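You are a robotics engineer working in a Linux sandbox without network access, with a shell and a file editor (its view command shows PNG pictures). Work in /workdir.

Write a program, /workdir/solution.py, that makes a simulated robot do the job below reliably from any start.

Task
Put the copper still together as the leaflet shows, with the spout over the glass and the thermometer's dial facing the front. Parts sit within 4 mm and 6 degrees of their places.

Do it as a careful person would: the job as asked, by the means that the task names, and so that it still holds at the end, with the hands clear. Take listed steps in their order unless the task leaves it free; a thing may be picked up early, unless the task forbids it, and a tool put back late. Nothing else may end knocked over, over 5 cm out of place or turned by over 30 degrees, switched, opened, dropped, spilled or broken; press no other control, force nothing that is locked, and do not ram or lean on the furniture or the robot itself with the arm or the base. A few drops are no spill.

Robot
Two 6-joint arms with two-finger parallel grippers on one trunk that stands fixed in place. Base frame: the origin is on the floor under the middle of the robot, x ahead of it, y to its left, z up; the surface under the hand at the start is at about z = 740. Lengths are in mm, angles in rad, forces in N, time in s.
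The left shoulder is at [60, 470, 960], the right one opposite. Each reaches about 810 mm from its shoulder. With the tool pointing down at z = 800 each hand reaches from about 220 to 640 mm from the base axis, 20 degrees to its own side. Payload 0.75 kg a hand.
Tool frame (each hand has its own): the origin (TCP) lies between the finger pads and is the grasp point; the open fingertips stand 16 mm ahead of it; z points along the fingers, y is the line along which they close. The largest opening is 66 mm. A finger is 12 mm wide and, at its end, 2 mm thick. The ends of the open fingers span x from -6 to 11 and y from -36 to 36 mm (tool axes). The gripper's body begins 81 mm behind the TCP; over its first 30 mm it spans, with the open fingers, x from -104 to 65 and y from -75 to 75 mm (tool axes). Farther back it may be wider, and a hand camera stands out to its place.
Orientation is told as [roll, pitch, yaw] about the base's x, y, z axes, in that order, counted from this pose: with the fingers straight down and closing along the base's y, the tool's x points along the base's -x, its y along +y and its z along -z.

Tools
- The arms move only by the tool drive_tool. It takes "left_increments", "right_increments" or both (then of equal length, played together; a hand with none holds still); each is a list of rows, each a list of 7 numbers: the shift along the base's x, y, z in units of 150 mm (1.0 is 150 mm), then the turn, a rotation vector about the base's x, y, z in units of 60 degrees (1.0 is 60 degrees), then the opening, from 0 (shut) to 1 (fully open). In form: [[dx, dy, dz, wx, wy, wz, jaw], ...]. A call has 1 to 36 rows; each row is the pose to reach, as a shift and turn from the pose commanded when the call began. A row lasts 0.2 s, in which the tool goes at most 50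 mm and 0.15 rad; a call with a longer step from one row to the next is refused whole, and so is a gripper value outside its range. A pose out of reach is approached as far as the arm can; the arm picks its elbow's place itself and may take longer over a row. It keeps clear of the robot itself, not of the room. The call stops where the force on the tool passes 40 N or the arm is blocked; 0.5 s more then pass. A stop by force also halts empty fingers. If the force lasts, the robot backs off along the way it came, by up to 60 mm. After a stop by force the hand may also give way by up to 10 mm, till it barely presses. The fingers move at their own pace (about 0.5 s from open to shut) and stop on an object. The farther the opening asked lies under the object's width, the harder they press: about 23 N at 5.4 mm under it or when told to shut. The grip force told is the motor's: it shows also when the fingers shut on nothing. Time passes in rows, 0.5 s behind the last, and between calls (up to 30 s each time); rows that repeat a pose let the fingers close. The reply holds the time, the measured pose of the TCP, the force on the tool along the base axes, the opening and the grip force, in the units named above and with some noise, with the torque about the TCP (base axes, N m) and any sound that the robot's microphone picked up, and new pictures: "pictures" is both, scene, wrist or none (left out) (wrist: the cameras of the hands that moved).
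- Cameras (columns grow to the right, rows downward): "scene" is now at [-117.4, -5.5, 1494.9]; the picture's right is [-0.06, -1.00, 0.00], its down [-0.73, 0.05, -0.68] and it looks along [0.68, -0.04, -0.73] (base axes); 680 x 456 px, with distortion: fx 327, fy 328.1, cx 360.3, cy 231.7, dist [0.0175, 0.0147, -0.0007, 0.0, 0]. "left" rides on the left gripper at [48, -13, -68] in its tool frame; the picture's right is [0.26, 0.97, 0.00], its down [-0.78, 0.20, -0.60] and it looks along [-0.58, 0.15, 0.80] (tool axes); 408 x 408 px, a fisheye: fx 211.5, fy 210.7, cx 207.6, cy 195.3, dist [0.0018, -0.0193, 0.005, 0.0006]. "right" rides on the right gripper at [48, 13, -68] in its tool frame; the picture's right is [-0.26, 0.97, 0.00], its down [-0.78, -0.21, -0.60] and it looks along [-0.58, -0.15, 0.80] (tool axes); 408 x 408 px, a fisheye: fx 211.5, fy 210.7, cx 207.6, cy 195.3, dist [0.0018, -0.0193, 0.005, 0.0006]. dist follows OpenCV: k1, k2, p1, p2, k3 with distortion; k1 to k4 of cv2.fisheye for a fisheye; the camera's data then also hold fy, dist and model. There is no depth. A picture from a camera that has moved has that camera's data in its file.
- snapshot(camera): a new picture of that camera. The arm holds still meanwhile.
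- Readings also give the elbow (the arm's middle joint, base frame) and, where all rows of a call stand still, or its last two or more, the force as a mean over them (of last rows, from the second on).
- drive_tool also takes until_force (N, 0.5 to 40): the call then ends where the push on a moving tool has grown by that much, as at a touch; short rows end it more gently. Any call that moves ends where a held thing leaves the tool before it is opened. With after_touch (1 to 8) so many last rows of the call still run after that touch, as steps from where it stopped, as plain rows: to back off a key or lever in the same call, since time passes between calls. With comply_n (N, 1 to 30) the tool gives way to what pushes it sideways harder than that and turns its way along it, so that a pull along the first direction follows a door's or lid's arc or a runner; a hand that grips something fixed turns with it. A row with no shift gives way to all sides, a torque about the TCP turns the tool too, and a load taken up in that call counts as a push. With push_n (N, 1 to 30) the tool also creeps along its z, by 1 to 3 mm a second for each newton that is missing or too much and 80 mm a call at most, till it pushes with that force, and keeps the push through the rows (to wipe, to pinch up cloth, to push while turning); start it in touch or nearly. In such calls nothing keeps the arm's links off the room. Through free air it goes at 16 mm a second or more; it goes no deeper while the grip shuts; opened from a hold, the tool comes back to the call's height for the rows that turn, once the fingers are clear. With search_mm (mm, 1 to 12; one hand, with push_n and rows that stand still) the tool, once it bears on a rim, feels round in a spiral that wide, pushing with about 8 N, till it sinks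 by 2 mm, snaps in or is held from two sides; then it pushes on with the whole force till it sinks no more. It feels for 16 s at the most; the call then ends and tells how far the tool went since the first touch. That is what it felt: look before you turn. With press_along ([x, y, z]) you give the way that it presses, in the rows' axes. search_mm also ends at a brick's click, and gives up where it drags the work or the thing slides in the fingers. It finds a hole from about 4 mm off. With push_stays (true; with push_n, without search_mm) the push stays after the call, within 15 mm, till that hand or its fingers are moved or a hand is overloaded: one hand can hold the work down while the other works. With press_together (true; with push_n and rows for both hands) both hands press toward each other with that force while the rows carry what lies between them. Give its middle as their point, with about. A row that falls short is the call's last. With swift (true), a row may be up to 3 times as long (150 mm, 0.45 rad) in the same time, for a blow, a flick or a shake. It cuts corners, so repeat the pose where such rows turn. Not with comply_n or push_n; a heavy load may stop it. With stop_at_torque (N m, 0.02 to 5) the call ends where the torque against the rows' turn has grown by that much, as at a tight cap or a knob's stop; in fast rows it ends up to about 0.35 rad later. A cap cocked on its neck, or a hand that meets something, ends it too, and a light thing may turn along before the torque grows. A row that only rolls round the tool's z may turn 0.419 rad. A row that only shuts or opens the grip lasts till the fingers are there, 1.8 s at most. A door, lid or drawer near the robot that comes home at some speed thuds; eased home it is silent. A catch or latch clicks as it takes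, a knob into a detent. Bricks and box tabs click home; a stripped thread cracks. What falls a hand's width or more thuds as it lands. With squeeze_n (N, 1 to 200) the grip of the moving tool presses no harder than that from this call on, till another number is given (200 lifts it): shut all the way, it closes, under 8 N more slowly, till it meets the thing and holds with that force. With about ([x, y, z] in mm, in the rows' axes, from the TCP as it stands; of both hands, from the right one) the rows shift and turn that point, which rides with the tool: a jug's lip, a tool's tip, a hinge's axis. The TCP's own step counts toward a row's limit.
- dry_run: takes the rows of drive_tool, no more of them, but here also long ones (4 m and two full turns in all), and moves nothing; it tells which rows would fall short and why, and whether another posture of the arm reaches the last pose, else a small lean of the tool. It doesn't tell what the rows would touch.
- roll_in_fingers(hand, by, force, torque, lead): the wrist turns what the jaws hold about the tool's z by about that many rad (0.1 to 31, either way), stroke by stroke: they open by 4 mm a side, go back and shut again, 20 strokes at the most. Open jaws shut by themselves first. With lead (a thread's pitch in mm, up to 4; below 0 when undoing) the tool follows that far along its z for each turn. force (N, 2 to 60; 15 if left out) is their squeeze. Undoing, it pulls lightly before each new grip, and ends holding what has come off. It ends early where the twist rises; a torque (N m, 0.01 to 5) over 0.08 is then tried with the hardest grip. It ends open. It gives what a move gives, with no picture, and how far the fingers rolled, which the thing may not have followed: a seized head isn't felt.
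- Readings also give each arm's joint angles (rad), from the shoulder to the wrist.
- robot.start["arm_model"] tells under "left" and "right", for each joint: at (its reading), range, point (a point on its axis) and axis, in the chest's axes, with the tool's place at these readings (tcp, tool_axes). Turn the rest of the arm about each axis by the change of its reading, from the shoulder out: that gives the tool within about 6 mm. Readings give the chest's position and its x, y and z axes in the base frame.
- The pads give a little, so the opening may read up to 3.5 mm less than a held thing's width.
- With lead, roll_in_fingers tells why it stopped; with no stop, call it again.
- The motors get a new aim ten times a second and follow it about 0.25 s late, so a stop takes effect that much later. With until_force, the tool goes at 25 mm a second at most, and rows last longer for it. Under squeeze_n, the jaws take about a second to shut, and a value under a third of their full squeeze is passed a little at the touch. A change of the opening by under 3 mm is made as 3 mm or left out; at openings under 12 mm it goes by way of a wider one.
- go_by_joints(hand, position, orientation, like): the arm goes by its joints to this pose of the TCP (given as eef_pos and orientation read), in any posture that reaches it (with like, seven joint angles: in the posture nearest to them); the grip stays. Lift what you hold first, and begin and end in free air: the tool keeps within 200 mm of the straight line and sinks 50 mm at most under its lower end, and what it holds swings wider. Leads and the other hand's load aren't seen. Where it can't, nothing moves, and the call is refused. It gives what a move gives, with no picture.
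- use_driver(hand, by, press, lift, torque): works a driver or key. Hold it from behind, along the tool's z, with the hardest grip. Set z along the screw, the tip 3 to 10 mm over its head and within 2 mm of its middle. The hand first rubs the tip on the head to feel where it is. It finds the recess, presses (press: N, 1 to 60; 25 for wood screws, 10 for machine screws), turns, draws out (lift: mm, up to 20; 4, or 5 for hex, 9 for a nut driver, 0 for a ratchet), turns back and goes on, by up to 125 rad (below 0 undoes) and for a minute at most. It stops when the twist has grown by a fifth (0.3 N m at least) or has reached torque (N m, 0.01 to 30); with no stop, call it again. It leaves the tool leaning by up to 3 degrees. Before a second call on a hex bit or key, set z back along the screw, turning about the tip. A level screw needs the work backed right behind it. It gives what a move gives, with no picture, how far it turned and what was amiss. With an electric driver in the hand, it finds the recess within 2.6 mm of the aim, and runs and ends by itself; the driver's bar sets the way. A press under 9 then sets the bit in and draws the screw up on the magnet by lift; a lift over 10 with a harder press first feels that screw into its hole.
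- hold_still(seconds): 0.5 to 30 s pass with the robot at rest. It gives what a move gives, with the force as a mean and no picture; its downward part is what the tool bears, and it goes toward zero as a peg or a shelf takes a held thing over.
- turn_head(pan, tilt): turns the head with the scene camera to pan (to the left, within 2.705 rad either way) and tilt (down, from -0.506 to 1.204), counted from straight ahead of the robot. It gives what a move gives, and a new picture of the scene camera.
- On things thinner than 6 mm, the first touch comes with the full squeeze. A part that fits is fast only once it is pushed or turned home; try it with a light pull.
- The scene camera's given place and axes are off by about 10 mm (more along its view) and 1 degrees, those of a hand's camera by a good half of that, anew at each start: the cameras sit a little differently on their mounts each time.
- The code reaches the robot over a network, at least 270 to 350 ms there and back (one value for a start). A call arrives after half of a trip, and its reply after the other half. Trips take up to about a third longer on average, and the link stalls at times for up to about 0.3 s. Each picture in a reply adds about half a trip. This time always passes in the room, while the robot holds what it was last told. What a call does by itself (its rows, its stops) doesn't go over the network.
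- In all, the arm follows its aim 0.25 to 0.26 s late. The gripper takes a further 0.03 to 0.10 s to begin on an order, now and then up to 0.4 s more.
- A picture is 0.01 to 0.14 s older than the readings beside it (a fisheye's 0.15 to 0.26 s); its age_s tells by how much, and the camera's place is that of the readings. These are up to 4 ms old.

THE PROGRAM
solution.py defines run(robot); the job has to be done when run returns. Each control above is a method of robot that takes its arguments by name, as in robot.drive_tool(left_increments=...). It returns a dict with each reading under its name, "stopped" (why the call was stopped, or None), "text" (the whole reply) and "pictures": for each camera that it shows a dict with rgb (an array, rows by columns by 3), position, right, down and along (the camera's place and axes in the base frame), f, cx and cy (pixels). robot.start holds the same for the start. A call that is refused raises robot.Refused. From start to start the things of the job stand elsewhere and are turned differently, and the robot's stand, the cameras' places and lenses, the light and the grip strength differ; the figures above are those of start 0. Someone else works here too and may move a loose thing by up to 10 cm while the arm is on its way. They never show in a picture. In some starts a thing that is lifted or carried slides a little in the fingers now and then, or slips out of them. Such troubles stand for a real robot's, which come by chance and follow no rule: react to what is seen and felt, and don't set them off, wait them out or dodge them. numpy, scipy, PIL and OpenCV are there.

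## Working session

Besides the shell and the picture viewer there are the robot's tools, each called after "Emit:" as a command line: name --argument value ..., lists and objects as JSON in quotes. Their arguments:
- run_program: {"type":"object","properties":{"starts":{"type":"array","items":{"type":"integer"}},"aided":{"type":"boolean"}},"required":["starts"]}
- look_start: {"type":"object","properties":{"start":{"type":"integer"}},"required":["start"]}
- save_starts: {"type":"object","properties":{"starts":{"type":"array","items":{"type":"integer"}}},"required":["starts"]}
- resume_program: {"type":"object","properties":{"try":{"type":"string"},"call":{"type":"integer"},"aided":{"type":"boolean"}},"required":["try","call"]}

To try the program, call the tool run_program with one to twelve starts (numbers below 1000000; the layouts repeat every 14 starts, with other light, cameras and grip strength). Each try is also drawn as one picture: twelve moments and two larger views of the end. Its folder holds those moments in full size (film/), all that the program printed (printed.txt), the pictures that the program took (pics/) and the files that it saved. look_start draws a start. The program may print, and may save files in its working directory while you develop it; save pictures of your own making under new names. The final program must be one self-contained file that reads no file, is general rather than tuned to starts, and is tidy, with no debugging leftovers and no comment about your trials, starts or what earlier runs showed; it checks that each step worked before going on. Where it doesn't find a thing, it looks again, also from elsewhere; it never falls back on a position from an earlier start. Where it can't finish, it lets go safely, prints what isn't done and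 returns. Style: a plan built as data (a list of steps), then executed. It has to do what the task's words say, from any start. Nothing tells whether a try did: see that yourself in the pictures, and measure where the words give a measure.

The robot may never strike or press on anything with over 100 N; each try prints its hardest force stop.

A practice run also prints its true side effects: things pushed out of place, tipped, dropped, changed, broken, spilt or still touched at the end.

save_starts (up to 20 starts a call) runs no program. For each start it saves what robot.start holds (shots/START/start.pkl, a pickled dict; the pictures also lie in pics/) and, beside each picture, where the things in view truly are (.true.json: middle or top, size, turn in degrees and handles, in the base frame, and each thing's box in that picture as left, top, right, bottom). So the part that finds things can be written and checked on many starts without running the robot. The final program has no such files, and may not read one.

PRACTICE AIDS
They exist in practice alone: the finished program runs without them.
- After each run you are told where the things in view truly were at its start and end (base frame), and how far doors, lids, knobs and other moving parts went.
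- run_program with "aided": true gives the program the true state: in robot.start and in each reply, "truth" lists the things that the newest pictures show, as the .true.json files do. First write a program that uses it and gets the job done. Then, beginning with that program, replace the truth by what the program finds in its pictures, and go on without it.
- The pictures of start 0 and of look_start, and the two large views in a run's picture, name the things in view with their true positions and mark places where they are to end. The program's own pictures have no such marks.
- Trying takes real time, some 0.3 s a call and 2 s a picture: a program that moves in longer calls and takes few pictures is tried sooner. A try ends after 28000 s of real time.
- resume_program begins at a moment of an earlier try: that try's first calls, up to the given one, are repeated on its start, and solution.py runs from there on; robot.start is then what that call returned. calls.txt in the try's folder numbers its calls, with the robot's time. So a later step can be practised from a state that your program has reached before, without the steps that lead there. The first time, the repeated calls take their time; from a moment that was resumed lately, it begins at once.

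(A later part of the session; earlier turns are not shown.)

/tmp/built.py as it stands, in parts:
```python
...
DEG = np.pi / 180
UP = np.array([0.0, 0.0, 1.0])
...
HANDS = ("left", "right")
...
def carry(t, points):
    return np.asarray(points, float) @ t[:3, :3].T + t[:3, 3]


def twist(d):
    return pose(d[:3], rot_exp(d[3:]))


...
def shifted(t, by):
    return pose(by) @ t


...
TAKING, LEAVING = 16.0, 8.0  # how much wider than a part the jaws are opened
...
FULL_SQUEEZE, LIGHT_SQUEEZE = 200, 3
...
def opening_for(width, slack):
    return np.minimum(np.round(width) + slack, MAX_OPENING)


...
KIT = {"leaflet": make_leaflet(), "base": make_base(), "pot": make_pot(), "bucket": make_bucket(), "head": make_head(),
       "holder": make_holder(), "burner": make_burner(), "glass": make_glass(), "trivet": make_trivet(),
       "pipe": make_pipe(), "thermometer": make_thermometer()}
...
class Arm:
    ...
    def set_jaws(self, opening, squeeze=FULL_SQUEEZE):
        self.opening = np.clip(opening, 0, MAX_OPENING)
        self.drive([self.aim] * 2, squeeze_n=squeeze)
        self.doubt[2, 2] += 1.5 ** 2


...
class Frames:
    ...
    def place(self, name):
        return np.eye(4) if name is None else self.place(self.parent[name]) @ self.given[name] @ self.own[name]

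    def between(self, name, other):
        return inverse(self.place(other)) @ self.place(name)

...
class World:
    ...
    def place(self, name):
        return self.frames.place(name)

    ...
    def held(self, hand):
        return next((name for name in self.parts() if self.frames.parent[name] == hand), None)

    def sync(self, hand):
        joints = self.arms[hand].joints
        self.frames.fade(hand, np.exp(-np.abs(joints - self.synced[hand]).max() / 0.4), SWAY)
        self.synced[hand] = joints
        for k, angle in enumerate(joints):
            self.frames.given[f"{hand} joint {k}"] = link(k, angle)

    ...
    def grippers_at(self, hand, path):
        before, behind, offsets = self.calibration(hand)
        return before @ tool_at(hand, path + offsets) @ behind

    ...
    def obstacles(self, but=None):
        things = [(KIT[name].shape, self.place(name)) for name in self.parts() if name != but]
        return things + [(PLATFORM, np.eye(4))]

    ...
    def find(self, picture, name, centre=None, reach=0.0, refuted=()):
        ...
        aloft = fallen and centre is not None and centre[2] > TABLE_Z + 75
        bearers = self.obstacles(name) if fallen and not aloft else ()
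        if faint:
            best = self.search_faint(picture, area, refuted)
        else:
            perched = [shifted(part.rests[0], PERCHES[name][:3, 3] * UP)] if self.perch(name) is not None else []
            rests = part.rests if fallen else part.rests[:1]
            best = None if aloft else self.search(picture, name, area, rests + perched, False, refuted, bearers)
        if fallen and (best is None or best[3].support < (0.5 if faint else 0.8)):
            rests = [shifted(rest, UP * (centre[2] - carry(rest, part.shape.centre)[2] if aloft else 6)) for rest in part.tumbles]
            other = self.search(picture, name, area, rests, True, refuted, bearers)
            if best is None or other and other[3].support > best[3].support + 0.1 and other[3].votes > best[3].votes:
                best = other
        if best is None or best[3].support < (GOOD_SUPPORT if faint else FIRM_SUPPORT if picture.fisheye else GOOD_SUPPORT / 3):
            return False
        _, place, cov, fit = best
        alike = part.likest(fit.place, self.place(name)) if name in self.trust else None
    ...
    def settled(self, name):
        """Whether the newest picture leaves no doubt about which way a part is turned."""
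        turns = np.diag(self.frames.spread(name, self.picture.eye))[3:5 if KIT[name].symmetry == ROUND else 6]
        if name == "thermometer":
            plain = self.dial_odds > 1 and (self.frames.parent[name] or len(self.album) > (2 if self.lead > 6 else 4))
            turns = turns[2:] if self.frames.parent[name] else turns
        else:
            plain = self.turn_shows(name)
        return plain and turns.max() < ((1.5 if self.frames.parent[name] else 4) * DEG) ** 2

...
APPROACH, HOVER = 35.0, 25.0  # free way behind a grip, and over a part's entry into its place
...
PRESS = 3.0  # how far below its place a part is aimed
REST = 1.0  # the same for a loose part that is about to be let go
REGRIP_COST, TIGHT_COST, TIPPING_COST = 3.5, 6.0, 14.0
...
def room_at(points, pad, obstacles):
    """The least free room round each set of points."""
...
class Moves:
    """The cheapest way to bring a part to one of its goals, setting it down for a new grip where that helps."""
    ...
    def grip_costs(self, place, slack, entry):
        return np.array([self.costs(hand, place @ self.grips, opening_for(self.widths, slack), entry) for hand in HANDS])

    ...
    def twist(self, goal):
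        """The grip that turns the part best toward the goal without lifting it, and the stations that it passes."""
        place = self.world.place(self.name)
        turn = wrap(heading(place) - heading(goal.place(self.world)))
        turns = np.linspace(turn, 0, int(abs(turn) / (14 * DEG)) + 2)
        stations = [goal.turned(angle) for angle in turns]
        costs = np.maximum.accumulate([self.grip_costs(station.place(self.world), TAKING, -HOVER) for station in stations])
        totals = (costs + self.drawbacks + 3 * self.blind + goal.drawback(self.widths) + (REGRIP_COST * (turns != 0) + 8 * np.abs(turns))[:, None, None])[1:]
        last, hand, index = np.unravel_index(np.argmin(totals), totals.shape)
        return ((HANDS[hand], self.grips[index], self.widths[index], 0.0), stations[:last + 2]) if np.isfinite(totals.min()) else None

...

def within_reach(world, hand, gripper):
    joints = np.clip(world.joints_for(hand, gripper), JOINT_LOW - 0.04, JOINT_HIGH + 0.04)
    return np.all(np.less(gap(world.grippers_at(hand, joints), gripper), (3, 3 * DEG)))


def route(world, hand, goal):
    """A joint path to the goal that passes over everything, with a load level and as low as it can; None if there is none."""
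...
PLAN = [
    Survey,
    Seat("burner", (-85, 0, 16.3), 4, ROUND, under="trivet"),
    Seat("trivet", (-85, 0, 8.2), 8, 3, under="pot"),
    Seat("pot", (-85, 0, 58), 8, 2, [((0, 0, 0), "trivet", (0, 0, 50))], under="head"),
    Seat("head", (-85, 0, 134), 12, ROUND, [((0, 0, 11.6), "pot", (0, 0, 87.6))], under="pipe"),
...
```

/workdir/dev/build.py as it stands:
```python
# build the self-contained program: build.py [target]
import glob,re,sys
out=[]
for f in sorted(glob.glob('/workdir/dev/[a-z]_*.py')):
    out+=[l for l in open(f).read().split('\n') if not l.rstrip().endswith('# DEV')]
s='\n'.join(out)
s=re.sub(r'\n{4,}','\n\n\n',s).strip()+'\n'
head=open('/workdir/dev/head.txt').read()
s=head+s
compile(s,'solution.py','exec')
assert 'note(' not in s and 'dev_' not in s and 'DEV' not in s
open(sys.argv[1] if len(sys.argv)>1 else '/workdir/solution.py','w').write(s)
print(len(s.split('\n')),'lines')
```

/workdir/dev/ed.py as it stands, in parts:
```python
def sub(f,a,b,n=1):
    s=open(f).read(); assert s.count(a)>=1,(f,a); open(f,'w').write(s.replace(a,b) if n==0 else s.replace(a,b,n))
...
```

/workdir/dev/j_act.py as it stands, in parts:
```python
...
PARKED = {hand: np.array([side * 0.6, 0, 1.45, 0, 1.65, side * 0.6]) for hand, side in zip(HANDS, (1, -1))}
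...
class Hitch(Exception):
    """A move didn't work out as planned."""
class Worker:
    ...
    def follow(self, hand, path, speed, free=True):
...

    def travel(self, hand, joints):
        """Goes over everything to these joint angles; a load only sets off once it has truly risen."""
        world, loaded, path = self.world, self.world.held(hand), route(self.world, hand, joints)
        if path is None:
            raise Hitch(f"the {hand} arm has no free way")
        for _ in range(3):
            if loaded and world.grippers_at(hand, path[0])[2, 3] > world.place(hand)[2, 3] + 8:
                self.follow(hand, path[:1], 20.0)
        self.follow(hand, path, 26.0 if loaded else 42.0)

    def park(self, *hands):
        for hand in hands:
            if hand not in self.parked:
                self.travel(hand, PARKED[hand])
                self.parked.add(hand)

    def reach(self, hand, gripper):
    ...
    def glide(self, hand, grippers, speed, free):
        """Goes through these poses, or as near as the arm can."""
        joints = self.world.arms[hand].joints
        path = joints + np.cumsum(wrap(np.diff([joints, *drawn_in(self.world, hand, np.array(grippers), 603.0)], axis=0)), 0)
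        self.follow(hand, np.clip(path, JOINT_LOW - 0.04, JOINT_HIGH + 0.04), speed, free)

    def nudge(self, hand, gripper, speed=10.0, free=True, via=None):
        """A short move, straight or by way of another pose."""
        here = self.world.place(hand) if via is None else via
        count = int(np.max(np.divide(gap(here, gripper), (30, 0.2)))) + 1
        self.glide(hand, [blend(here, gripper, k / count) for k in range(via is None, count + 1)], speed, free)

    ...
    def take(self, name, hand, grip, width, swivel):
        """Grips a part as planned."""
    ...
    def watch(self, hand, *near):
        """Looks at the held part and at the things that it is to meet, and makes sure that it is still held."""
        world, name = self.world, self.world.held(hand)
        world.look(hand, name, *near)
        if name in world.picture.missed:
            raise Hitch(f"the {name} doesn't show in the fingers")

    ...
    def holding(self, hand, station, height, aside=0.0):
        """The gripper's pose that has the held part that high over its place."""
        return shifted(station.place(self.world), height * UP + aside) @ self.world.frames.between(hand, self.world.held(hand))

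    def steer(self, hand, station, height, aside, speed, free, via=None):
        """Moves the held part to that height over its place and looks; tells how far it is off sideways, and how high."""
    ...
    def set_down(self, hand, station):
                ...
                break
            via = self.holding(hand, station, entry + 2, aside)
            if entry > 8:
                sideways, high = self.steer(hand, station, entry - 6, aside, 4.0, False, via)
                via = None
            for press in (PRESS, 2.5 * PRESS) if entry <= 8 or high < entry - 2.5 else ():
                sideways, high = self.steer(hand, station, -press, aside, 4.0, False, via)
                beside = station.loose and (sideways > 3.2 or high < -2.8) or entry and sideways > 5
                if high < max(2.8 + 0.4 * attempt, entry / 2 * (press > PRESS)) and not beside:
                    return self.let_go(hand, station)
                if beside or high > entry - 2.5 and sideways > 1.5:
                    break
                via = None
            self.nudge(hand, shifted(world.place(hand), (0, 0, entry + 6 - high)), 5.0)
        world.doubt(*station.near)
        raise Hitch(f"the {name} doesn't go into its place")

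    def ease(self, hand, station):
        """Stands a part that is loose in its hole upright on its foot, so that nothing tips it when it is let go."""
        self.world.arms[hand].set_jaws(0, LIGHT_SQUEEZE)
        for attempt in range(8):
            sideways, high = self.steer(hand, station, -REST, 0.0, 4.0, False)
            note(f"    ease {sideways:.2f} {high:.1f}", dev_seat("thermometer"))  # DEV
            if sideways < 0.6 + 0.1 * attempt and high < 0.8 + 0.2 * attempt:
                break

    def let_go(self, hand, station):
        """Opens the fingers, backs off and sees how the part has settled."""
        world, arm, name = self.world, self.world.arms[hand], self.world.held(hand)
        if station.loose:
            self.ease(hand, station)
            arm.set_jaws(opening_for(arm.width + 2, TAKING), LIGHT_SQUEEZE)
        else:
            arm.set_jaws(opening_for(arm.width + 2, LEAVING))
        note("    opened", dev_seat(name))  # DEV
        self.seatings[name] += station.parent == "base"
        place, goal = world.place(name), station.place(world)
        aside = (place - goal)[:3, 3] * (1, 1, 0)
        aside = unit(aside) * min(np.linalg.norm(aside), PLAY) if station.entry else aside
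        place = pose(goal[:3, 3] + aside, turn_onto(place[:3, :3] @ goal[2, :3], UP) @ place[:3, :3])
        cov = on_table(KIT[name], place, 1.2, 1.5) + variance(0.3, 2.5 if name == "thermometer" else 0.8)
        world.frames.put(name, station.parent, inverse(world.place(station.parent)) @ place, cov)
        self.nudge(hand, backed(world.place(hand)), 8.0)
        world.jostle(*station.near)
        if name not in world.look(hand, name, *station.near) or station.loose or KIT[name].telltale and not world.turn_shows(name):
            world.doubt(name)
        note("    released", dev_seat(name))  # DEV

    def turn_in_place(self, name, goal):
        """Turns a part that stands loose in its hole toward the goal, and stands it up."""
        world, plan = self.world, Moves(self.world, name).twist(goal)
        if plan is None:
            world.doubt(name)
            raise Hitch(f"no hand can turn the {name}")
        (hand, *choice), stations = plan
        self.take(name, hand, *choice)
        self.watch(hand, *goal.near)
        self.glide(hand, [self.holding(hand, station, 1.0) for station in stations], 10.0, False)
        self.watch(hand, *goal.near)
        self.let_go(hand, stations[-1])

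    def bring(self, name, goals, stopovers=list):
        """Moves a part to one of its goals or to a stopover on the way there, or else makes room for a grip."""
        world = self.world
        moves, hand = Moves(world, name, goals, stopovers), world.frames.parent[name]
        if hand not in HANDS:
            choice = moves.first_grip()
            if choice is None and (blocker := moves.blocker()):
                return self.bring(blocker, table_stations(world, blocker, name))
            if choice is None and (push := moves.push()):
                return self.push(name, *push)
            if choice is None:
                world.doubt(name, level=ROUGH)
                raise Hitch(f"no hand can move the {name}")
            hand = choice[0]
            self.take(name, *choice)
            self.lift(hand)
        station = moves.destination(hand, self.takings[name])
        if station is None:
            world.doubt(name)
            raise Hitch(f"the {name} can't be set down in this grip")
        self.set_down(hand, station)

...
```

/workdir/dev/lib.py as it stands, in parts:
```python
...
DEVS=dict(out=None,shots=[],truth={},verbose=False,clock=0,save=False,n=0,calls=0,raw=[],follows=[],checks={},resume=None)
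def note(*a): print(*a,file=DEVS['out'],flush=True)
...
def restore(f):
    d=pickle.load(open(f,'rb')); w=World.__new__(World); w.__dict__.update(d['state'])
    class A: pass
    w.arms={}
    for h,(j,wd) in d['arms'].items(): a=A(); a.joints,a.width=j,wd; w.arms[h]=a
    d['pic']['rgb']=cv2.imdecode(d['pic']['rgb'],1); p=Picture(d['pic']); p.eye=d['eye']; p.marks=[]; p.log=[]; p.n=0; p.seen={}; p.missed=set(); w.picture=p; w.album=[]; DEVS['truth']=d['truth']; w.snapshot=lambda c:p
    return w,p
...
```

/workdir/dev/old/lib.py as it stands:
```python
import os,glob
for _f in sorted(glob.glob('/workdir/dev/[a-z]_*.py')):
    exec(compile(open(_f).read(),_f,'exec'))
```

View /workdir/pics/s.png

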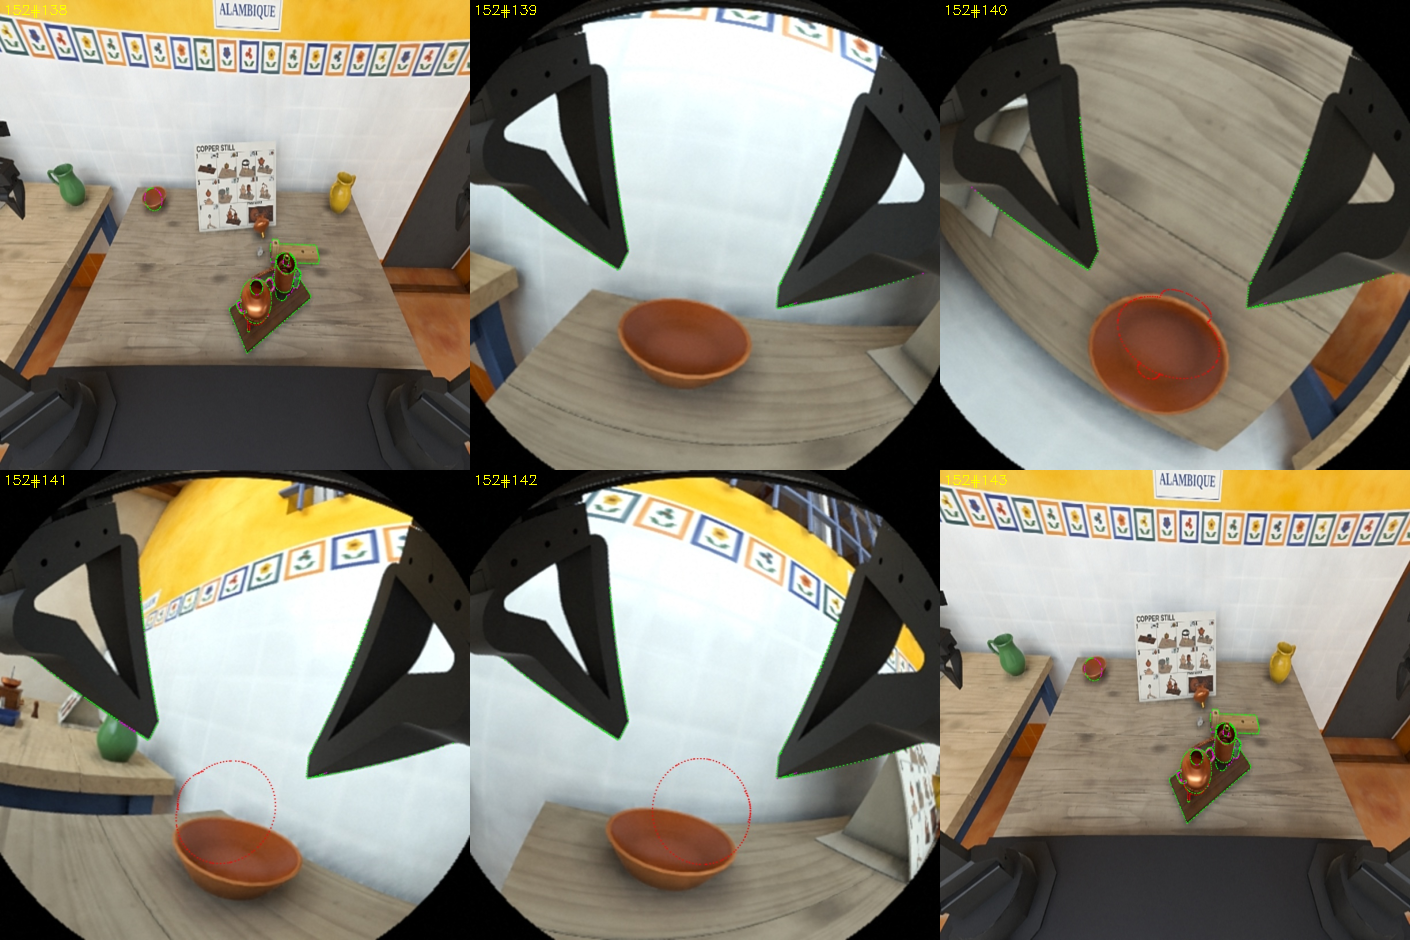

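```bash
cd /workdir/runs; sed -n 350,620p 031_start152/out.txt | grep -E "dial|confirm ther|#.*(ther|THER)" | sed -E 's/(hold|buck|glas|triv|burn|base|pot|pipe|head|HOLD!|BUCK!|GLAS!|TRIV!|POT!) [0-9.]+\/[0-9.]+~?(v-?[0-9]+)? //g' | cut -c1-100 | sed -n 28,70p; cd ../dev; cat g_find.py | sed -n 1,175p
```

```text
   #179 c442 r righ 0.83/0.4 ther 0.59/0.5v-5 thermometer -
    confirm thermometer: seen True moved 0.8 125.7 settled False -
   #180 c444 r righ 0.81/0.4 BASE! 0.17/0.4 ther 0.75/0.7v0 thermometer -
    confirm thermometer: seen True moved 0.7 1.2 settled False -
   #181 c447 l left 0.86/0.4 ther 0.60/0.2v0 thermometer -
    confirm thermometer: seen True moved 0.1 0.3 settled False -
      dial marks 0.069 size 0.49 side 1.0 odds -0.3 
   #182 c450 r righ 0.79/0.6 ther 0.72/0.8v6 thermometer -
    confirm thermometer: seen True moved 0.2 1.0 settled False -
   #183 c453 l left 0.78/0.3 ther 0.76/0.9v1 thermometer -
    confirm thermometer: seen True moved 0.3 0.5 settled False -
      dial marks 0.086 size 0.53 side 1.0 odds -0.7 
   #185 c458 r righ 0.79/0.5 ther 0.70/1.4v3 thermometer -
    confirm thermometer: seen True moved 0.9 1.2 settled False -
      dial marks 0.064 size 0.35 side -1.0 odds 0.9 
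   #186 c460 r righ 0.82/0.5 BASE! 0.29/0.3 ther 0.73/0.6v5 thermometer -
    confirm thermometer: seen True moved 0.2 0.3 settled False -
   #187 c463 l left 0.89/0.3 ther 0.64/0.4v-2 thermometer -
    confirm thermometer: seen True moved 0.1 0.2 settled False -
   #188 c466 r righ 0.83/0.4 BASE! 0.17/0.6 ther 0.79/0.4v0 thermometer -
    confirm thermometer: seen True moved 0.3 1.0 settled False -
   #189 c469 l left 0.74/0.3 ther 0.77/0.8v1 thermometer -
    confirm thermometer: seen True moved 0.7 2.4 settled False -
   #190 c471 l left 0.86/0.3 ther 0.65/0.4v1 thermometer -
    confirm thermometer: seen True moved 0.2 0.6 settled False -
      dial marks 0.070 size 0.51 side -1.0 odds 0.3 
   #191 c474 r righ 0.79/0.5 ther 0.73/0.7v5 thermometer -
    confirm thermometer: seen True moved 0.3 0.6 settled False -
   #192 c477 r righ 0.58/0.4 ther 0.62/0.7v-0 thermometer -
    confirm thermometer: seen True moved 0.1 0.6 settled False -
      dial marks 0.069 size 0.47 side 1.0 odds -0.3 
   #195 c484 r righ 0.81/0.5 ther 0.65/1.3v4 thermometer -
    confirm thermometer: seen True moved 0.8 0.6 settled False -
      dial marks 0.049 size 0.28 side -1.0 odds -0.1 
   #196 c486 r righ 0.90/0.4 ther 0.65/1.1v-3 thermometer -
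    confirm thermometer: seen True moved 0.5 0.7 settled False -
   #197 c488 r righ 0.86/0.4 BASE! 0.16/0.5 ther 0.79/0.2v0 thermometer -
    confirm thermometer: seen True moved 0.0 0.1 settled False -
   #198 c490 r righ 0.93/0.4 ther 0.64/0.5v5 thermometer -
    confirm thermometer: seen True moved 0.1 0.8 settled False -
   #199 c493 l left 0.85/0.4 ther 0.60/0.3v1 thermometer -
    confirm thermometer: seen True moved 0.1 0.1 settled False -
   #200 c495 l left 0.76/0.3 ther 0.73/0.8v0 thermometer -


# ---------------------------------------------------------------- searching the table

TABLE_DEPTH, TABLE_WIDTH = (235.0, 900.0), 1360
GRID_STEPS = np.stack(np.mgrid[-4:5, -4:5], -1).reshape(-1, 2)
SOLE = np.array([(0, 0), *(around(a, 0.5)[:2] for a in np.arange(6) * 60 * DEG)])  # under a part, in shares of its radius
POLL_SHIFTS = np.stack(np.mgrid[-13.5:14:1.5, -13.5:14:1.5, 0:1], -1).reshape(-1, 3)


def likelihood(tones, material):
    distance = np.sum(((tones - TONES[material]) / TONE_SPREADS[material]) ** 2, -1)
    return (1 + distance / 8) ** -5.5 / np.prod(TONE_SPREADS[material])


def table_tone(picture, camera, bodies):
    """The most common tone where the table should show bare."""
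    x, y = np.mgrid[250:760:17, -560:561:20].reshape(2, -1)
    points = np.c_[x, y, np.full(len(x), TABLE_Z)]
    pixels = picture.project(carry(inverse(camera), points))
    bare = picture.inside(pixels, 8) & np.isinf(cast_all(bodies, camera[:3, 3], unit(points - camera[:3, 3]))[0])
    tones = tone(picture.sample(pixels[bare]) if bare.sum() > 20 else picture.rgb[::12, ::12].reshape(-1, 3))
    tones = tones[tones[:, 0] > np.percentile(tones[:, 0], 90) - 1.5]
    return np.median(tones, 0)


def table_corners(picture, camera):
    """The low and the high corner of the table's top."""
    strip = np.array([[350.0, -1000.0], [600.0, 1000.0]])
    bare = (Chart(picture, camera, [], strip, strip, TABLE_Z, 5).bare > 0.05).mean(0)
    low = strip[0, 1] + 5 * np.argmax(np.convolve(bare, np.ones(TABLE_WIDTH // 5), "valid"))
    return np.c_[TABLE_DEPTH, (low + 20, low + TABLE_WIDTH - 20)]


class Chart:
    """A picture laid flat on a level plane, with the odds for each material against what is known to be there."""

    def __init__(self, picture, camera, bodies, table, area, height, cell):
        self.eye, self.corner, self.height, self.cell = camera[:3, 3], area[0], height, cell
        x, y = np.meshgrid(*(np.arange(low, high, cell) for low, high in area.T), indexing="ij")
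        self.pixels = picture.project(carry(inverse(camera), np.stack([x, y, np.full(x.shape, height)], -1)))
        self.tones = tone(picture.sample(self.pixels, cv2.GaussianBlur(picture.rgb, (0, 0), 0.6)))
        self.tones -= table_tone(picture, camera, bodies)
        self.bare = 0.85 * likelihood(self.tones, MATERIAL["table"]) + 0.15 * likelihood(self.tones, MATERIAL["shadow"])
        self.covered = np.zeros(x.shape, bool)
        for shape, place in bodies:
            for paint in np.unique(shape.paint):
                mask = self.mask(carry(place, shape.faces[shape.paint == paint]))
                materials = range(len(LOOKS)) if paint == MATERIAL["paper"] else [paint]
                self.bare[mask] += 2 * sum(likelihood(self.tones[mask], material) for material in materials)
                self.covered |= mask
        (x0, y0), (x1, y1) = table
        top = np.array([[(x0, y0, TABLE_Z), (x1, y0, TABLE_Z), (x1, y1, TABLE_Z), (x0, y1, TABLE_Z)]])
        self.open = picture.inside(self.pixels) & self.mask(top)

    def cells(self, points):
        scale = (self.eye[2] - self.height) / np.maximum(self.eye[2] - points[..., 2:], 5)
        flat = self.eye[:2] + (points[..., :2] - self.eye[:2]) * scale
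        return np.round((flat - self.corner) / self.cell).astype(int)

    def mask(self, faces):
        image = np.zeros(self.bare.shape, np.uint8)
        for face in self.cells(faces[np.any(faces[..., 2] < self.eye[2] - 5, 1)]):
            cv2.fillConvexPoly(image, face[:, ::-1].astype(np.int32), 1)
        return cv2.dilate(image, np.ones((3, 3))) > 0

    def odds(self, material):
        odds = np.log((likelihood(self.tones, material) + 0.012) / (self.bare + 0.012))
        return np.clip(odds, np.where(self.covered, -0.3, -1), 3) * self.open

    def stamp(self, part, place):
        """The cells that a part covers and the material that shows in each."""
        points = carry(place, part.cloud)
        order = np.argsort(-points[:, 2])
        cells = self.cells(points[order])
        first = np.unique(cells @ [1 << 16, 1], return_index=True)[1]
        return cells[first], part.paint[order[first]]

    def blurred(self, image, radius):
        return cv2.GaussianBlur(image, (0, 0), radius / self.cell)

    def roundness(self, picture):
        """How much edges of all directions gather round each cell."""
        free = self.open & ~self.covered
        layers = [picture.sample(self.pixels, cv2.GaussianBlur(layer.astype(np.float32), (0, 0), 1))[..., 0] for layer in picture.ridges]
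        return np.min([self.blurred((layer - np.sum(layer * free) / (free.sum() + 1)) * free, 10) for layer in layers], 0)

    def spots(self, heat, radius, count, refuted):
        """The hottest places, about that far apart, but for those that are known to be wrong."""
        found = []
        for i, j in self.cells(np.reshape(refuted, (-1, 3))):
            cv2.circle(heat, (int(j), int(i)), int(radius / self.cell), 0, -1)
        while len(found) < count and heat.max() > 0:
            i, j = np.unravel_index(np.argmax(heat), heat.shape)
            found.append(self.corner + self.cell * np.array([i, j]))
            cv2.circle(heat, (int(j), int(i)), int(1.2 * radius / self.cell), 0, -1)
        return found


class Search:
    """Scores poses of a part on the table by how well its colours fit a picture."""

    def __init__(self, picture, camera, bodies, table, part, area, height):
        self.part, self.radius = part, part.shape.radius
        self.chart = Chart(picture, camera, bodies, table, area + [[-self.radius], [self.radius]],
                           height, np.clip(self.radius / 25, 1.5, 5.0))
        self.odds = np.zeros((len(LOOKS), *self.chart.open.shape), np.float32)
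        for material in np.unique(part.paint):
            self.odds[material] = self.chart.odds(material)

    def slide(self, place, reach):
        """The best score and pose within about `reach` mm of a pose."""
        cells, paint = self.chart.stamp(self.part, place)
        steps = GRID_STEPS * round(reach / self.chart.cell / 4 + 0.49)
        some = slice(None, None, len(cells) // 400 + 1 if reach else 1)
        at = np.clip(cells[some] + steps[:None if reach else 1, None], 0, np.array(self.chart.open.shape) - 1)
        scores = self.odds[paint[some], at[..., 0], at[..., 1]].mean(1) * len(cells) * self.chart.cell ** 2
        return scores.max(), shifted(place, (*steps[np.argmax(scores)] * self.chart.cell, 0))

    def footings(self, spot, bearers):
        """The places on the line of sight through a spot where the table or one of the `bearers` would bear the part."""
        eye, sky, lifts = self.chart.eye, np.r_[spot, 1e4], np.arange(0, 180, 2.0)
        middles = spot + np.outer(lifts / (eye[2] - self.chart.height), eye[:2] - spot)
        soles = middles[:, None] + self.radius * SOLE
        rays = unit(np.c_[soles.reshape(-1, 2), np.full(soles[..., 0].size, TABLE_Z)] - sky)
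        ground = np.maximum(sky[2] + cast_all(bearers, sky, rays)[0] * rays[:, 2] - TABLE_Z, 0).reshape(len(lifts), -1)
        steps, points = np.nonzero(np.abs(ground - lifts[:, None]) <= 1)
        first = np.unique(lifts[steps] // 14, return_index=True)[1]
        return np.c_[middles[steps], ground[steps, points]][first]

    def candidates(self, rests, count, refuted, bearers):
        """Scores and poses, the best first, from the likeliest few spots."""
        odds, found = np.clip(self.odds[np.unique(self.part.paint)].max(0), -0.1, 3), []
        heat = self.chart.blurred(odds, 0.45 * self.radius) - 0.8 * self.chart.blurred(odds, 1.2 * self.radius)
        feet = [foot for spot in self.chart.spots(heat, self.radius, count, refuted) for foot in self.footings(spot, bearers)]
        for foot, rest in itertools.product(feet, rests):
            places = [swivelled(rest, turn) for turn in self.part.turns(rest, 12)]
            places = [shifted(place, foot - carry(place, self.part.shape.centre) * (1, 1, 0)) for place in places]
            found += peaks([self.slide(self.slide(place, self.radius / 2)[1], self.chart.cell) for place in places])
        return sorted(found, key=lambda trial: -trial[0])

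    def spins(self, place):
        """The best scores and poses when the part is turned on its spot."""
        return peaks([self.slide(swivelled(place, turn), 0) for turn in self.part.turns(place, 12)])


def peaks(trials):
    scores = np.array([score for score, _ in trials])
    tops = np.flatnonzero((scores >= np.roll(scores, 1)) & (scores >= np.roll(scores, -1)))
    return [trials[k] for k in tops[np.argsort(-scores[tops])[:2]]]


def votes(picture, shape, place):
    """How well the edges in a picture bear out a shape at each of the POLL_SHIFTS from a pose."""
    edges = Edges(picture, picture.camera, shape, place, [*picture.others, (shape, place)], 400)
    middles = picture.project(carry(inverse(picture.camera), place[:3, 3] + np.r_[POLL_SHIFTS, [(0, 0, 0)]]))
    return np.sum(picture.ridge(edges.pixels + (middles[:-1] - middles[-1])[:, None], edges.normal) - 0.33, 1)


def poll(pictures, part, starts, obstacles):
    """The free pose near one of the starts, turned any way, that several pictures bear out best;
    its votes, and those of its best rival."""
    core = 0.7 * part.coarse[part.coarse[:, 2] > -17]

    def tally(places):
        counts = np.array([sum(votes(picture, part.shape, place) for picture in pictures)
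                           - 1000 * (room_at(carry(place, core) + POLL_SHIFTS[:, None], 0, obstacles) < 1.5) for place in places])
        return counts.max(1), np.array([shifted(place, POLL_SHIFTS[k]) for place, k in zip(places, counts.argmax(1))])

    counts, places = tally([swivelled(place, turn) for place in starts for turn in part.turns(place, 24)])
    finer = tally([swivelled(place, turn * DEG) for place in places[np.argsort(-counts)[:8]] for turn in (-8, 8)])
    counts, places = np.r_[counts, finer[0]], np.r_[places, finer[1]]
    best = places[np.argmax(counts)]
    far, turn = np.array([gap(best, part.likest(place, best)) for place in places]).T
    return best, counts.max(), np.max(counts[(far > 8) | (turn > 45 * DEG)], initial=0)
```

```bash
cd /workdir/dev; cat > e1.py <<'E'
from ed import *
between('j_act.py','    def travel(self, hand, joints):','    def park(self','''    def travel(self, hand, joints):
        """Goes over everything to these joint angles; a load only sets off once it is clear of its hole and has truly risen."""
        world, loaded = self.world, self.world.held(hand)
        for _ in range(3):
            if loaded and room_at(carry(world.place(loaded), KIT[loaded].cloud)[None], 0, world.obstacles(loaded))[0] < 3:
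                note("    drawing out", loaded)  # DEV
                self.nudge(hand, shifted(world.place(hand), 15 * UP), 6.0, False)
        path = route(world, hand, joints)
        if path is None:
            raise Hitch(f"the {hand} arm has no free way")
        for _ in range(3):
            if loaded and world.grippers_at(hand, path[0])[2, 3] > world.place(hand)[2, 3] + 8:
                self.follow(hand, path[:1], 20.0)
        self.follow(hand, path, 26.0 if loaded else 42.0)

''')
sub('j_act.py','''                if high < max(2.8 + 0.4 * attempt, entry / 2 * (press > PRESS)) and not beside:
                    return self.let_go(hand, station)
''','''                if high < max(2.8 + 0.4 * attempt, entry / 2 * (press > PRESS)) and not beside:
                    if station.loose:
                        self.ease(hand, station)
                    return self.let_go(hand, station)
''')
sub('j_act.py','''        for attempt in range(8):
            sideways, high = self.steer(hand, station, -REST, 0.0, 4.0, False)
''','''        for attempt in range(8):
            if not within_reach(self.world, hand, self.holding(hand, station, -REST), 1):
                note("    ease out of reach")  # DEV
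                break
            sideways, high = self.steer(hand, station, -REST, 0.0, 4.0, False)
''')
sub('j_act.py','''            self.ease(hand, station)
            arm.set_jaws(opening_for(arm.width + 2, TAKING), LIGHT_SQUEEZE)''','''            arm.set_jaws(opening_for(arm.width + 2, TAKING), LIGHT_SQUEEZE)''')
between('j_act.py','''        self.take(name, hand, *choice)
        self.watch(hand, *goal.near)
        self.glide''','    def bring(self','''        self.take(name, hand, *choice)
        try:
            self.watch(hand, *goal.near)
            grippers = [self.holding(hand, station, 1.0) for station in stations]
            if not all(within_reach(world, hand, gripper) for gripper in grippers):
                raise Hitch(f"the {hand} arm can't reach far enough to turn the {name}")
            self.glide(hand, grippers, 10.0, False)
            self.watch(hand, *goal.near)
            self.ease(hand, stations[-1])
        finally:
            if world.held(hand):
                self.let_go(hand, stations[-1])

''')
sub('j_act.py','''"""Turns a part that stands loose in its hole toward the goal, and stands it up."""''','''"""Turns a part that stands loose in its hole toward the goal, and stands it up. Come what may, it is left in the hole."""''')
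sub('i_plan.py','''def within_reach(world, hand, gripper):''','''def within_reach(world, hand, gripper, slack=3.0):''')
sub('i_plan.py','''gripper), (3, 3 * DEG)))''','''gripper), (slack, slack * DEG)))''')
sub('i_plan.py','''        costs = np.maximum.accumulate([self.grip_costs(station.place(self.world), TAKING, -HOVER) for station in stations])
''','''        roomy, tight = (np.maximum.accumulate([self.grip_costs(station.place(self.world), TAKING, entry) for station in stations])
                        for entry in (10, -HOVER))
        costs = np.minimum(roomy, tight + TIGHT_COST)
''')
sub('h_world.py','''        if name == "thermometer":
            plain = self.dial_odds > 1 and (self.frames.parent[name] or len(self.album) > (2 if self.lead > 6 else 4))
            turns = turns[2:] if self.frames.parent[name] else turns
''','''        if name == "thermometer" and self.frames.parent[name]:
            plain, turns = self.dial_odds > 1, turns[2:]
        elif name == "thermometer":
            plain = len(self.album) >= (3 if self.dial_odds > 1 else 6) + 2 * (self.lead <= 6)
''')
sub('h_world.py','''        if fallen and (best is None or best[3].support < (0.5 if faint else 0.8)):''','''        if fallen and (best is None or best[3].support < (0.5 * (self.lead < 10) if faint else 0.8)):''')
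E
PYTHONPATH=. python e1.py; python build.py /tmp/built.py
cat > t79.py <<'E'
from lib import *
import sys
DEVS['out']=sys.stdout
for d in sorted(glob.glob('/workdir/runs/031_start*'))+sorted(glob.glob('/workdir/runs/030_start14[2-5]')):
    f=sorted(glob.glob(d+'/w*.pkl'))[-1] if '152' not in d else d+'/w122.pkl'
    w,p=restore(f)
    for h in HANDS: w.arms[h].joints=PARKED[h]; w.sync(h)
    t=time.time(); print(d[-3:],end=' '); Moves(w,'thermometer').twist(PLAN[-2].goals[0])
E
python t79.py; grep -h "plan twist" ../runs/031_*/out.txt
```

```text
2503 lines
150   plan twist thermometer: left cost 0.7 width 11.4 from 0 to 0
151   plan twist thermometer: left cost 0.4 width 11.4 from -1 to 0
152   plan twist thermometer: right cost 0.4 width 11.4 from 2 to 0
153   plan twist thermometer: left cost 0.4 width 11.4 from 0 to 0
154   plan twist thermometer: right cost 0.4 width 11.4 from -0 to 0
155   plan twist thermometer: left cost 0.4 width 11.4 from 1 to 0
156   plan twist thermometer: right cost 0.4 width 11.4 from 2 to 0
157   plan twist thermometer: left cost 0.5 width 11.4 from -2 to 0
158   plan twist thermometer: right cost 1.0 width 11.4 from 1 to 0
159   plan twist thermometer: left cost 0.4 width 11.4 from -0 to 0
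142   plan twist thermometer: right cost 0.4 width 11.4 from 0 to 0
143   plan twist thermometer: left cost 0.5 width 11.4 from -1 to 0
144   plan twist thermometer: right cost 1.2 width 11.4 from -2 to 0
145   plan twist thermometer: right cost 0.4 width 11.4 from 0 to 0
  plan twist thermometer: right cost 0.6 width 11.4 from 90 to 0
  plan twist thermometer: right cost 0.6 width 11.4 from 1 to 0
  plan twist thermometer: left cost 0.6 width 11.4 from -0 to 0
  plan twist thermometer: left cost 0.6 width 11.4 from 1 to 0
  plan twist thermometer: left cost 0.5 width 11.4 from -1 to 0
  plan twist thermometer: left cost 0.6 width 11.4 from 0 to 0
  plan twist thermometer: left cost 0.4 width 11.4 from 4 to 0
  plan twist thermometer: left cost 0.4 width 11.4 from 0 to 0
  plan twist thermometer: left cost 0.4 width 11.4 from -4 to 0
  plan twist thermometer: left cost 0.4 width 11.4 from 2 to 0
  plan twist thermometer: right cost 0.4 width 11.4 from 0 to 0
  plan twist thermometer: right cost 0.4 width 11.4 from -2 to 0
  plan twist thermometer: right cost 0.4 width 11.4 from -2 to 0
  plan twist thermometer: right cost 0.4 width 11.4 from -2 to 0
  plan twist thermometer: right cost 0.4 width 11.4 from -1 to 0
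  plan twist thermometer: right cost 0.4 width 11.4 from 1 to 0
  plan twist thermometer: right cost 0.4 width 11.4 from -1 to 0
  plan twist thermometer: right cost 0.4 width 11.4 from 1 to 0
  plan twist thermometer: left cost 0.4 width 11.4 from -6 to 0
  plan twist thermometer: left cost 1.6 width 11.4 from -60 to 0
  plan twist thermometer: left cost 5.6 width 33.4 from -89 to 0
  plan twist thermometer: right cost 0.8 width 11.4 from 89 to 0
  plan twist thermometer: right cost 0.9 width 11.4 from 3 to 0
  plan twist thermometer: right cost 0.9 width 11.4 from 4 to 0
  plan twist thermometer: right cost 0.9 width 11.4 from 2 to 0
  plan twist thermometer: right cost 0.9 width 11.4 from -0 to 0
```

```bash
cd /workdir; ls runs/031_start158 | grep -vE "^[wvc][0-9]{3}" ; grep -n "drawing out\|Come what may\|roomy, tight\|self.lead < 10" dev/[a-z]_*.py | cut -c1-140; cat dev/fin.py
```

```text
calls.txt
film
film.png
out.txt
pics
printed.txt
raw.pkl
solution.py
start.pkl
dev/h_world.py:256:        if fallen and (best is None or best[3].support < (0.5 * (self.lead < 10) if faint else 0.8)):
dev/i_plan.py:199:        roomy, tight = (np.maximum.accumulate([self.grip_costs(station.place(self.world), TAKING, entry) for station in st
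dev/i_plan.py:201:        costs = np.minimum(roomy, tight + TIGHT_COST)
dev/j_act.py:46:                note("    drawing out", loaded)  # DEV
dev/j_act.py:359:        """Turns a part that stands loose in its hole toward the goal, and stands it up. Come what may, it is left in the h
# true final offsets of aided runs
import sys,glob,pickle
from lib import *
for d in sorted(glob.glob(f'/workdir/runs/{sys.argv[1]}*')):
    T=pickle.load(open(sorted(glob.glob(d+'/w*.pkl'))[-1],'rb'))['truth']; B=true_pose(T['base'])[1]; out=[]
    for s in PLAN[1:-1]:
        if s.name not in T: out.append(s.name[:4]+' ?'); continue
        P=inverse(B)@true_pose(T[s.name])[1]; off=P[:3,3]-s.goals[0].local[:3,3]
        out.append(f"{s.name[:4]} {np.linalg.norm(off):.1f}"+(f"/{wrap(heading(P),2*np.pi/len(s.goals))/DEG:.0f}" if len(s.goals)<ROUND else '')+(f"t{T[s.name]['tilt']:.0f}" if T[s.name]['tilt']>1 else ''))
    print(d[-8:],' '.join(out))
```

```bash
cd /workdir/runs; for s in 150 151 153 154 155 156 157 158 159; do echo "== $s: $(grep -c 'plan twist' 031_start$s/out.txt) twists; $(grep 'check thermometer' 031_start$s/out.txt | uniq | cut -c20-50 | tr '\n' ';')"; grep -E "HITCH|SOUND|STOP" 031_start$s/out.txt | cut -c1-100; done
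```

```text
== 150: 6 twists;  494.9 -253.3 mm tilt 90.1 turn; 2.5 -0.6 mm tilt 5.0 turn 89.6; 1.9 0.1 mm tilt 3.6 turn 0.6 ; 2.7 -0.3 mm tilt 5.4 turn -0.2; 2.4 -0.6 mm tilt 4.8 turn 1.2 ; 2.9 -0.6 mm tilt 5.4 turn -1.4; 2.1 -0.5 mm tilt 4.5 turn 0.4 ; 1.2 -0.7 mm tilt 2.4 turn 0.0 ; 1.4 -0.4 mm tilt 2.7 turn 0.0 ;
== 151: 2 twists;  458.8 -251.6 mm tilt 62.6 turn; 2.5 -0.7 mm tilt 5.2 turn 3.7 ; 1.8 -0.5 mm tilt 3.5 turn 0.1 ; 0.5 -0.6 mm tilt 1.1 turn -0.4; 0.5 -0.4 mm tilt 1.0 turn -0.9;
STOP left stopped in row 18 (left hand): the held thing left the tool; the commanded pose is now the
HITCH the trivet has slipped out of the fingers
== 153: 0 twists;  483.9 -246.8 mm tilt 0.1 turn ; 0.3 -0.1 mm tilt 0.5 turn 0.1 ; 0.3 -0.2 mm tilt 0.5 turn 0.2 ;
== 154: 8 twists;  521.8 -251.0 mm tilt 62.7 turn; 1.4 0.8 mm tilt 3.0 turn 0.0 ; 1.6 0.0 mm tilt 3.4 turn 0.1 ; 2.3 0.3 mm tilt 4.3 turn -2.3 ; 2.5 0.0 mm tilt 4.7 turn -1.8 ; 2.9 -0.2 mm tilt 5.5 turn -1.9; 2.2 -0.0 mm tilt 4.4 turn -1.2; 2.3 -0.4 mm tilt 4.8 turn 1.5 ; 2.4 -0.3 mm tilt 4.7 turn -1.1; 2.2 0.2 mm tilt 4.2 turn 1.0 ; 0.2 0.1 mm tilt 0.5 turn -0.2 ; 0.4 -0.2 mm tilt 0.8 turn -0.4;
STOP left stopped in row 8 (left hand): the held thing left the tool; the commanded pose is now the 
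HITCH the trivet has slipped out of the fingers
== 155: 1 twists;  479.4 -233.8 mm tilt 0.3 turn ; 2.4 -0.4 mm tilt 4.9 turn -6.5; 0.6 -0.5 mm tilt 1.4 turn 0.6 ; 1.0 -0.4 mm tilt 2.0 turn 0.5 ;
== 156: 1 twists;  437.5 -246.5 mm tilt 0.2 turn ; 2.3 -0.4 mm tilt 4.6 turn -60.; 0.8 -0.6 mm tilt 1.5 turn 1.8 ; 0.6 -0.5 mm tilt 1.1 turn 1.8 ;
== 157: 1 twists;  565.2 -251.9 mm tilt 62.6 turn; 2.4 -0.1 mm tilt 4.8 turn -89.; 0.6 -0.2 mm tilt 1.2 turn -1.6; 0.7 0.2 mm tilt 1.2 turn -1.4 ;
== 158: 5 twists;  466.4 -253.3 mm tilt 90.0 turn; 2.3 -0.4 mm tilt 4.4 turn 88.9; 2.2 -0.1 mm tilt 4.3 turn 3.2 ; 2.2 -0.2 mm tilt 4.2 turn 3.5 ; 2.1 -0.3 mm tilt 4.0 turn 1.8 ; 1.9 0.1 mm tilt 3.9 turn -0.1 ; 0.6 0.0 mm tilt 1.3 turn 0.9 ; 0.3 -0.2 mm tilt 0.8 turn 0.5 ;
== 159: 0 twists;  448.3 -233.2 mm tilt 0.3 turn ; 1.0 0.1 mm tilt 1.5 turn -0.1 ; 1.0 0.1 mm tilt 1.6 turn 0.1 ;
```

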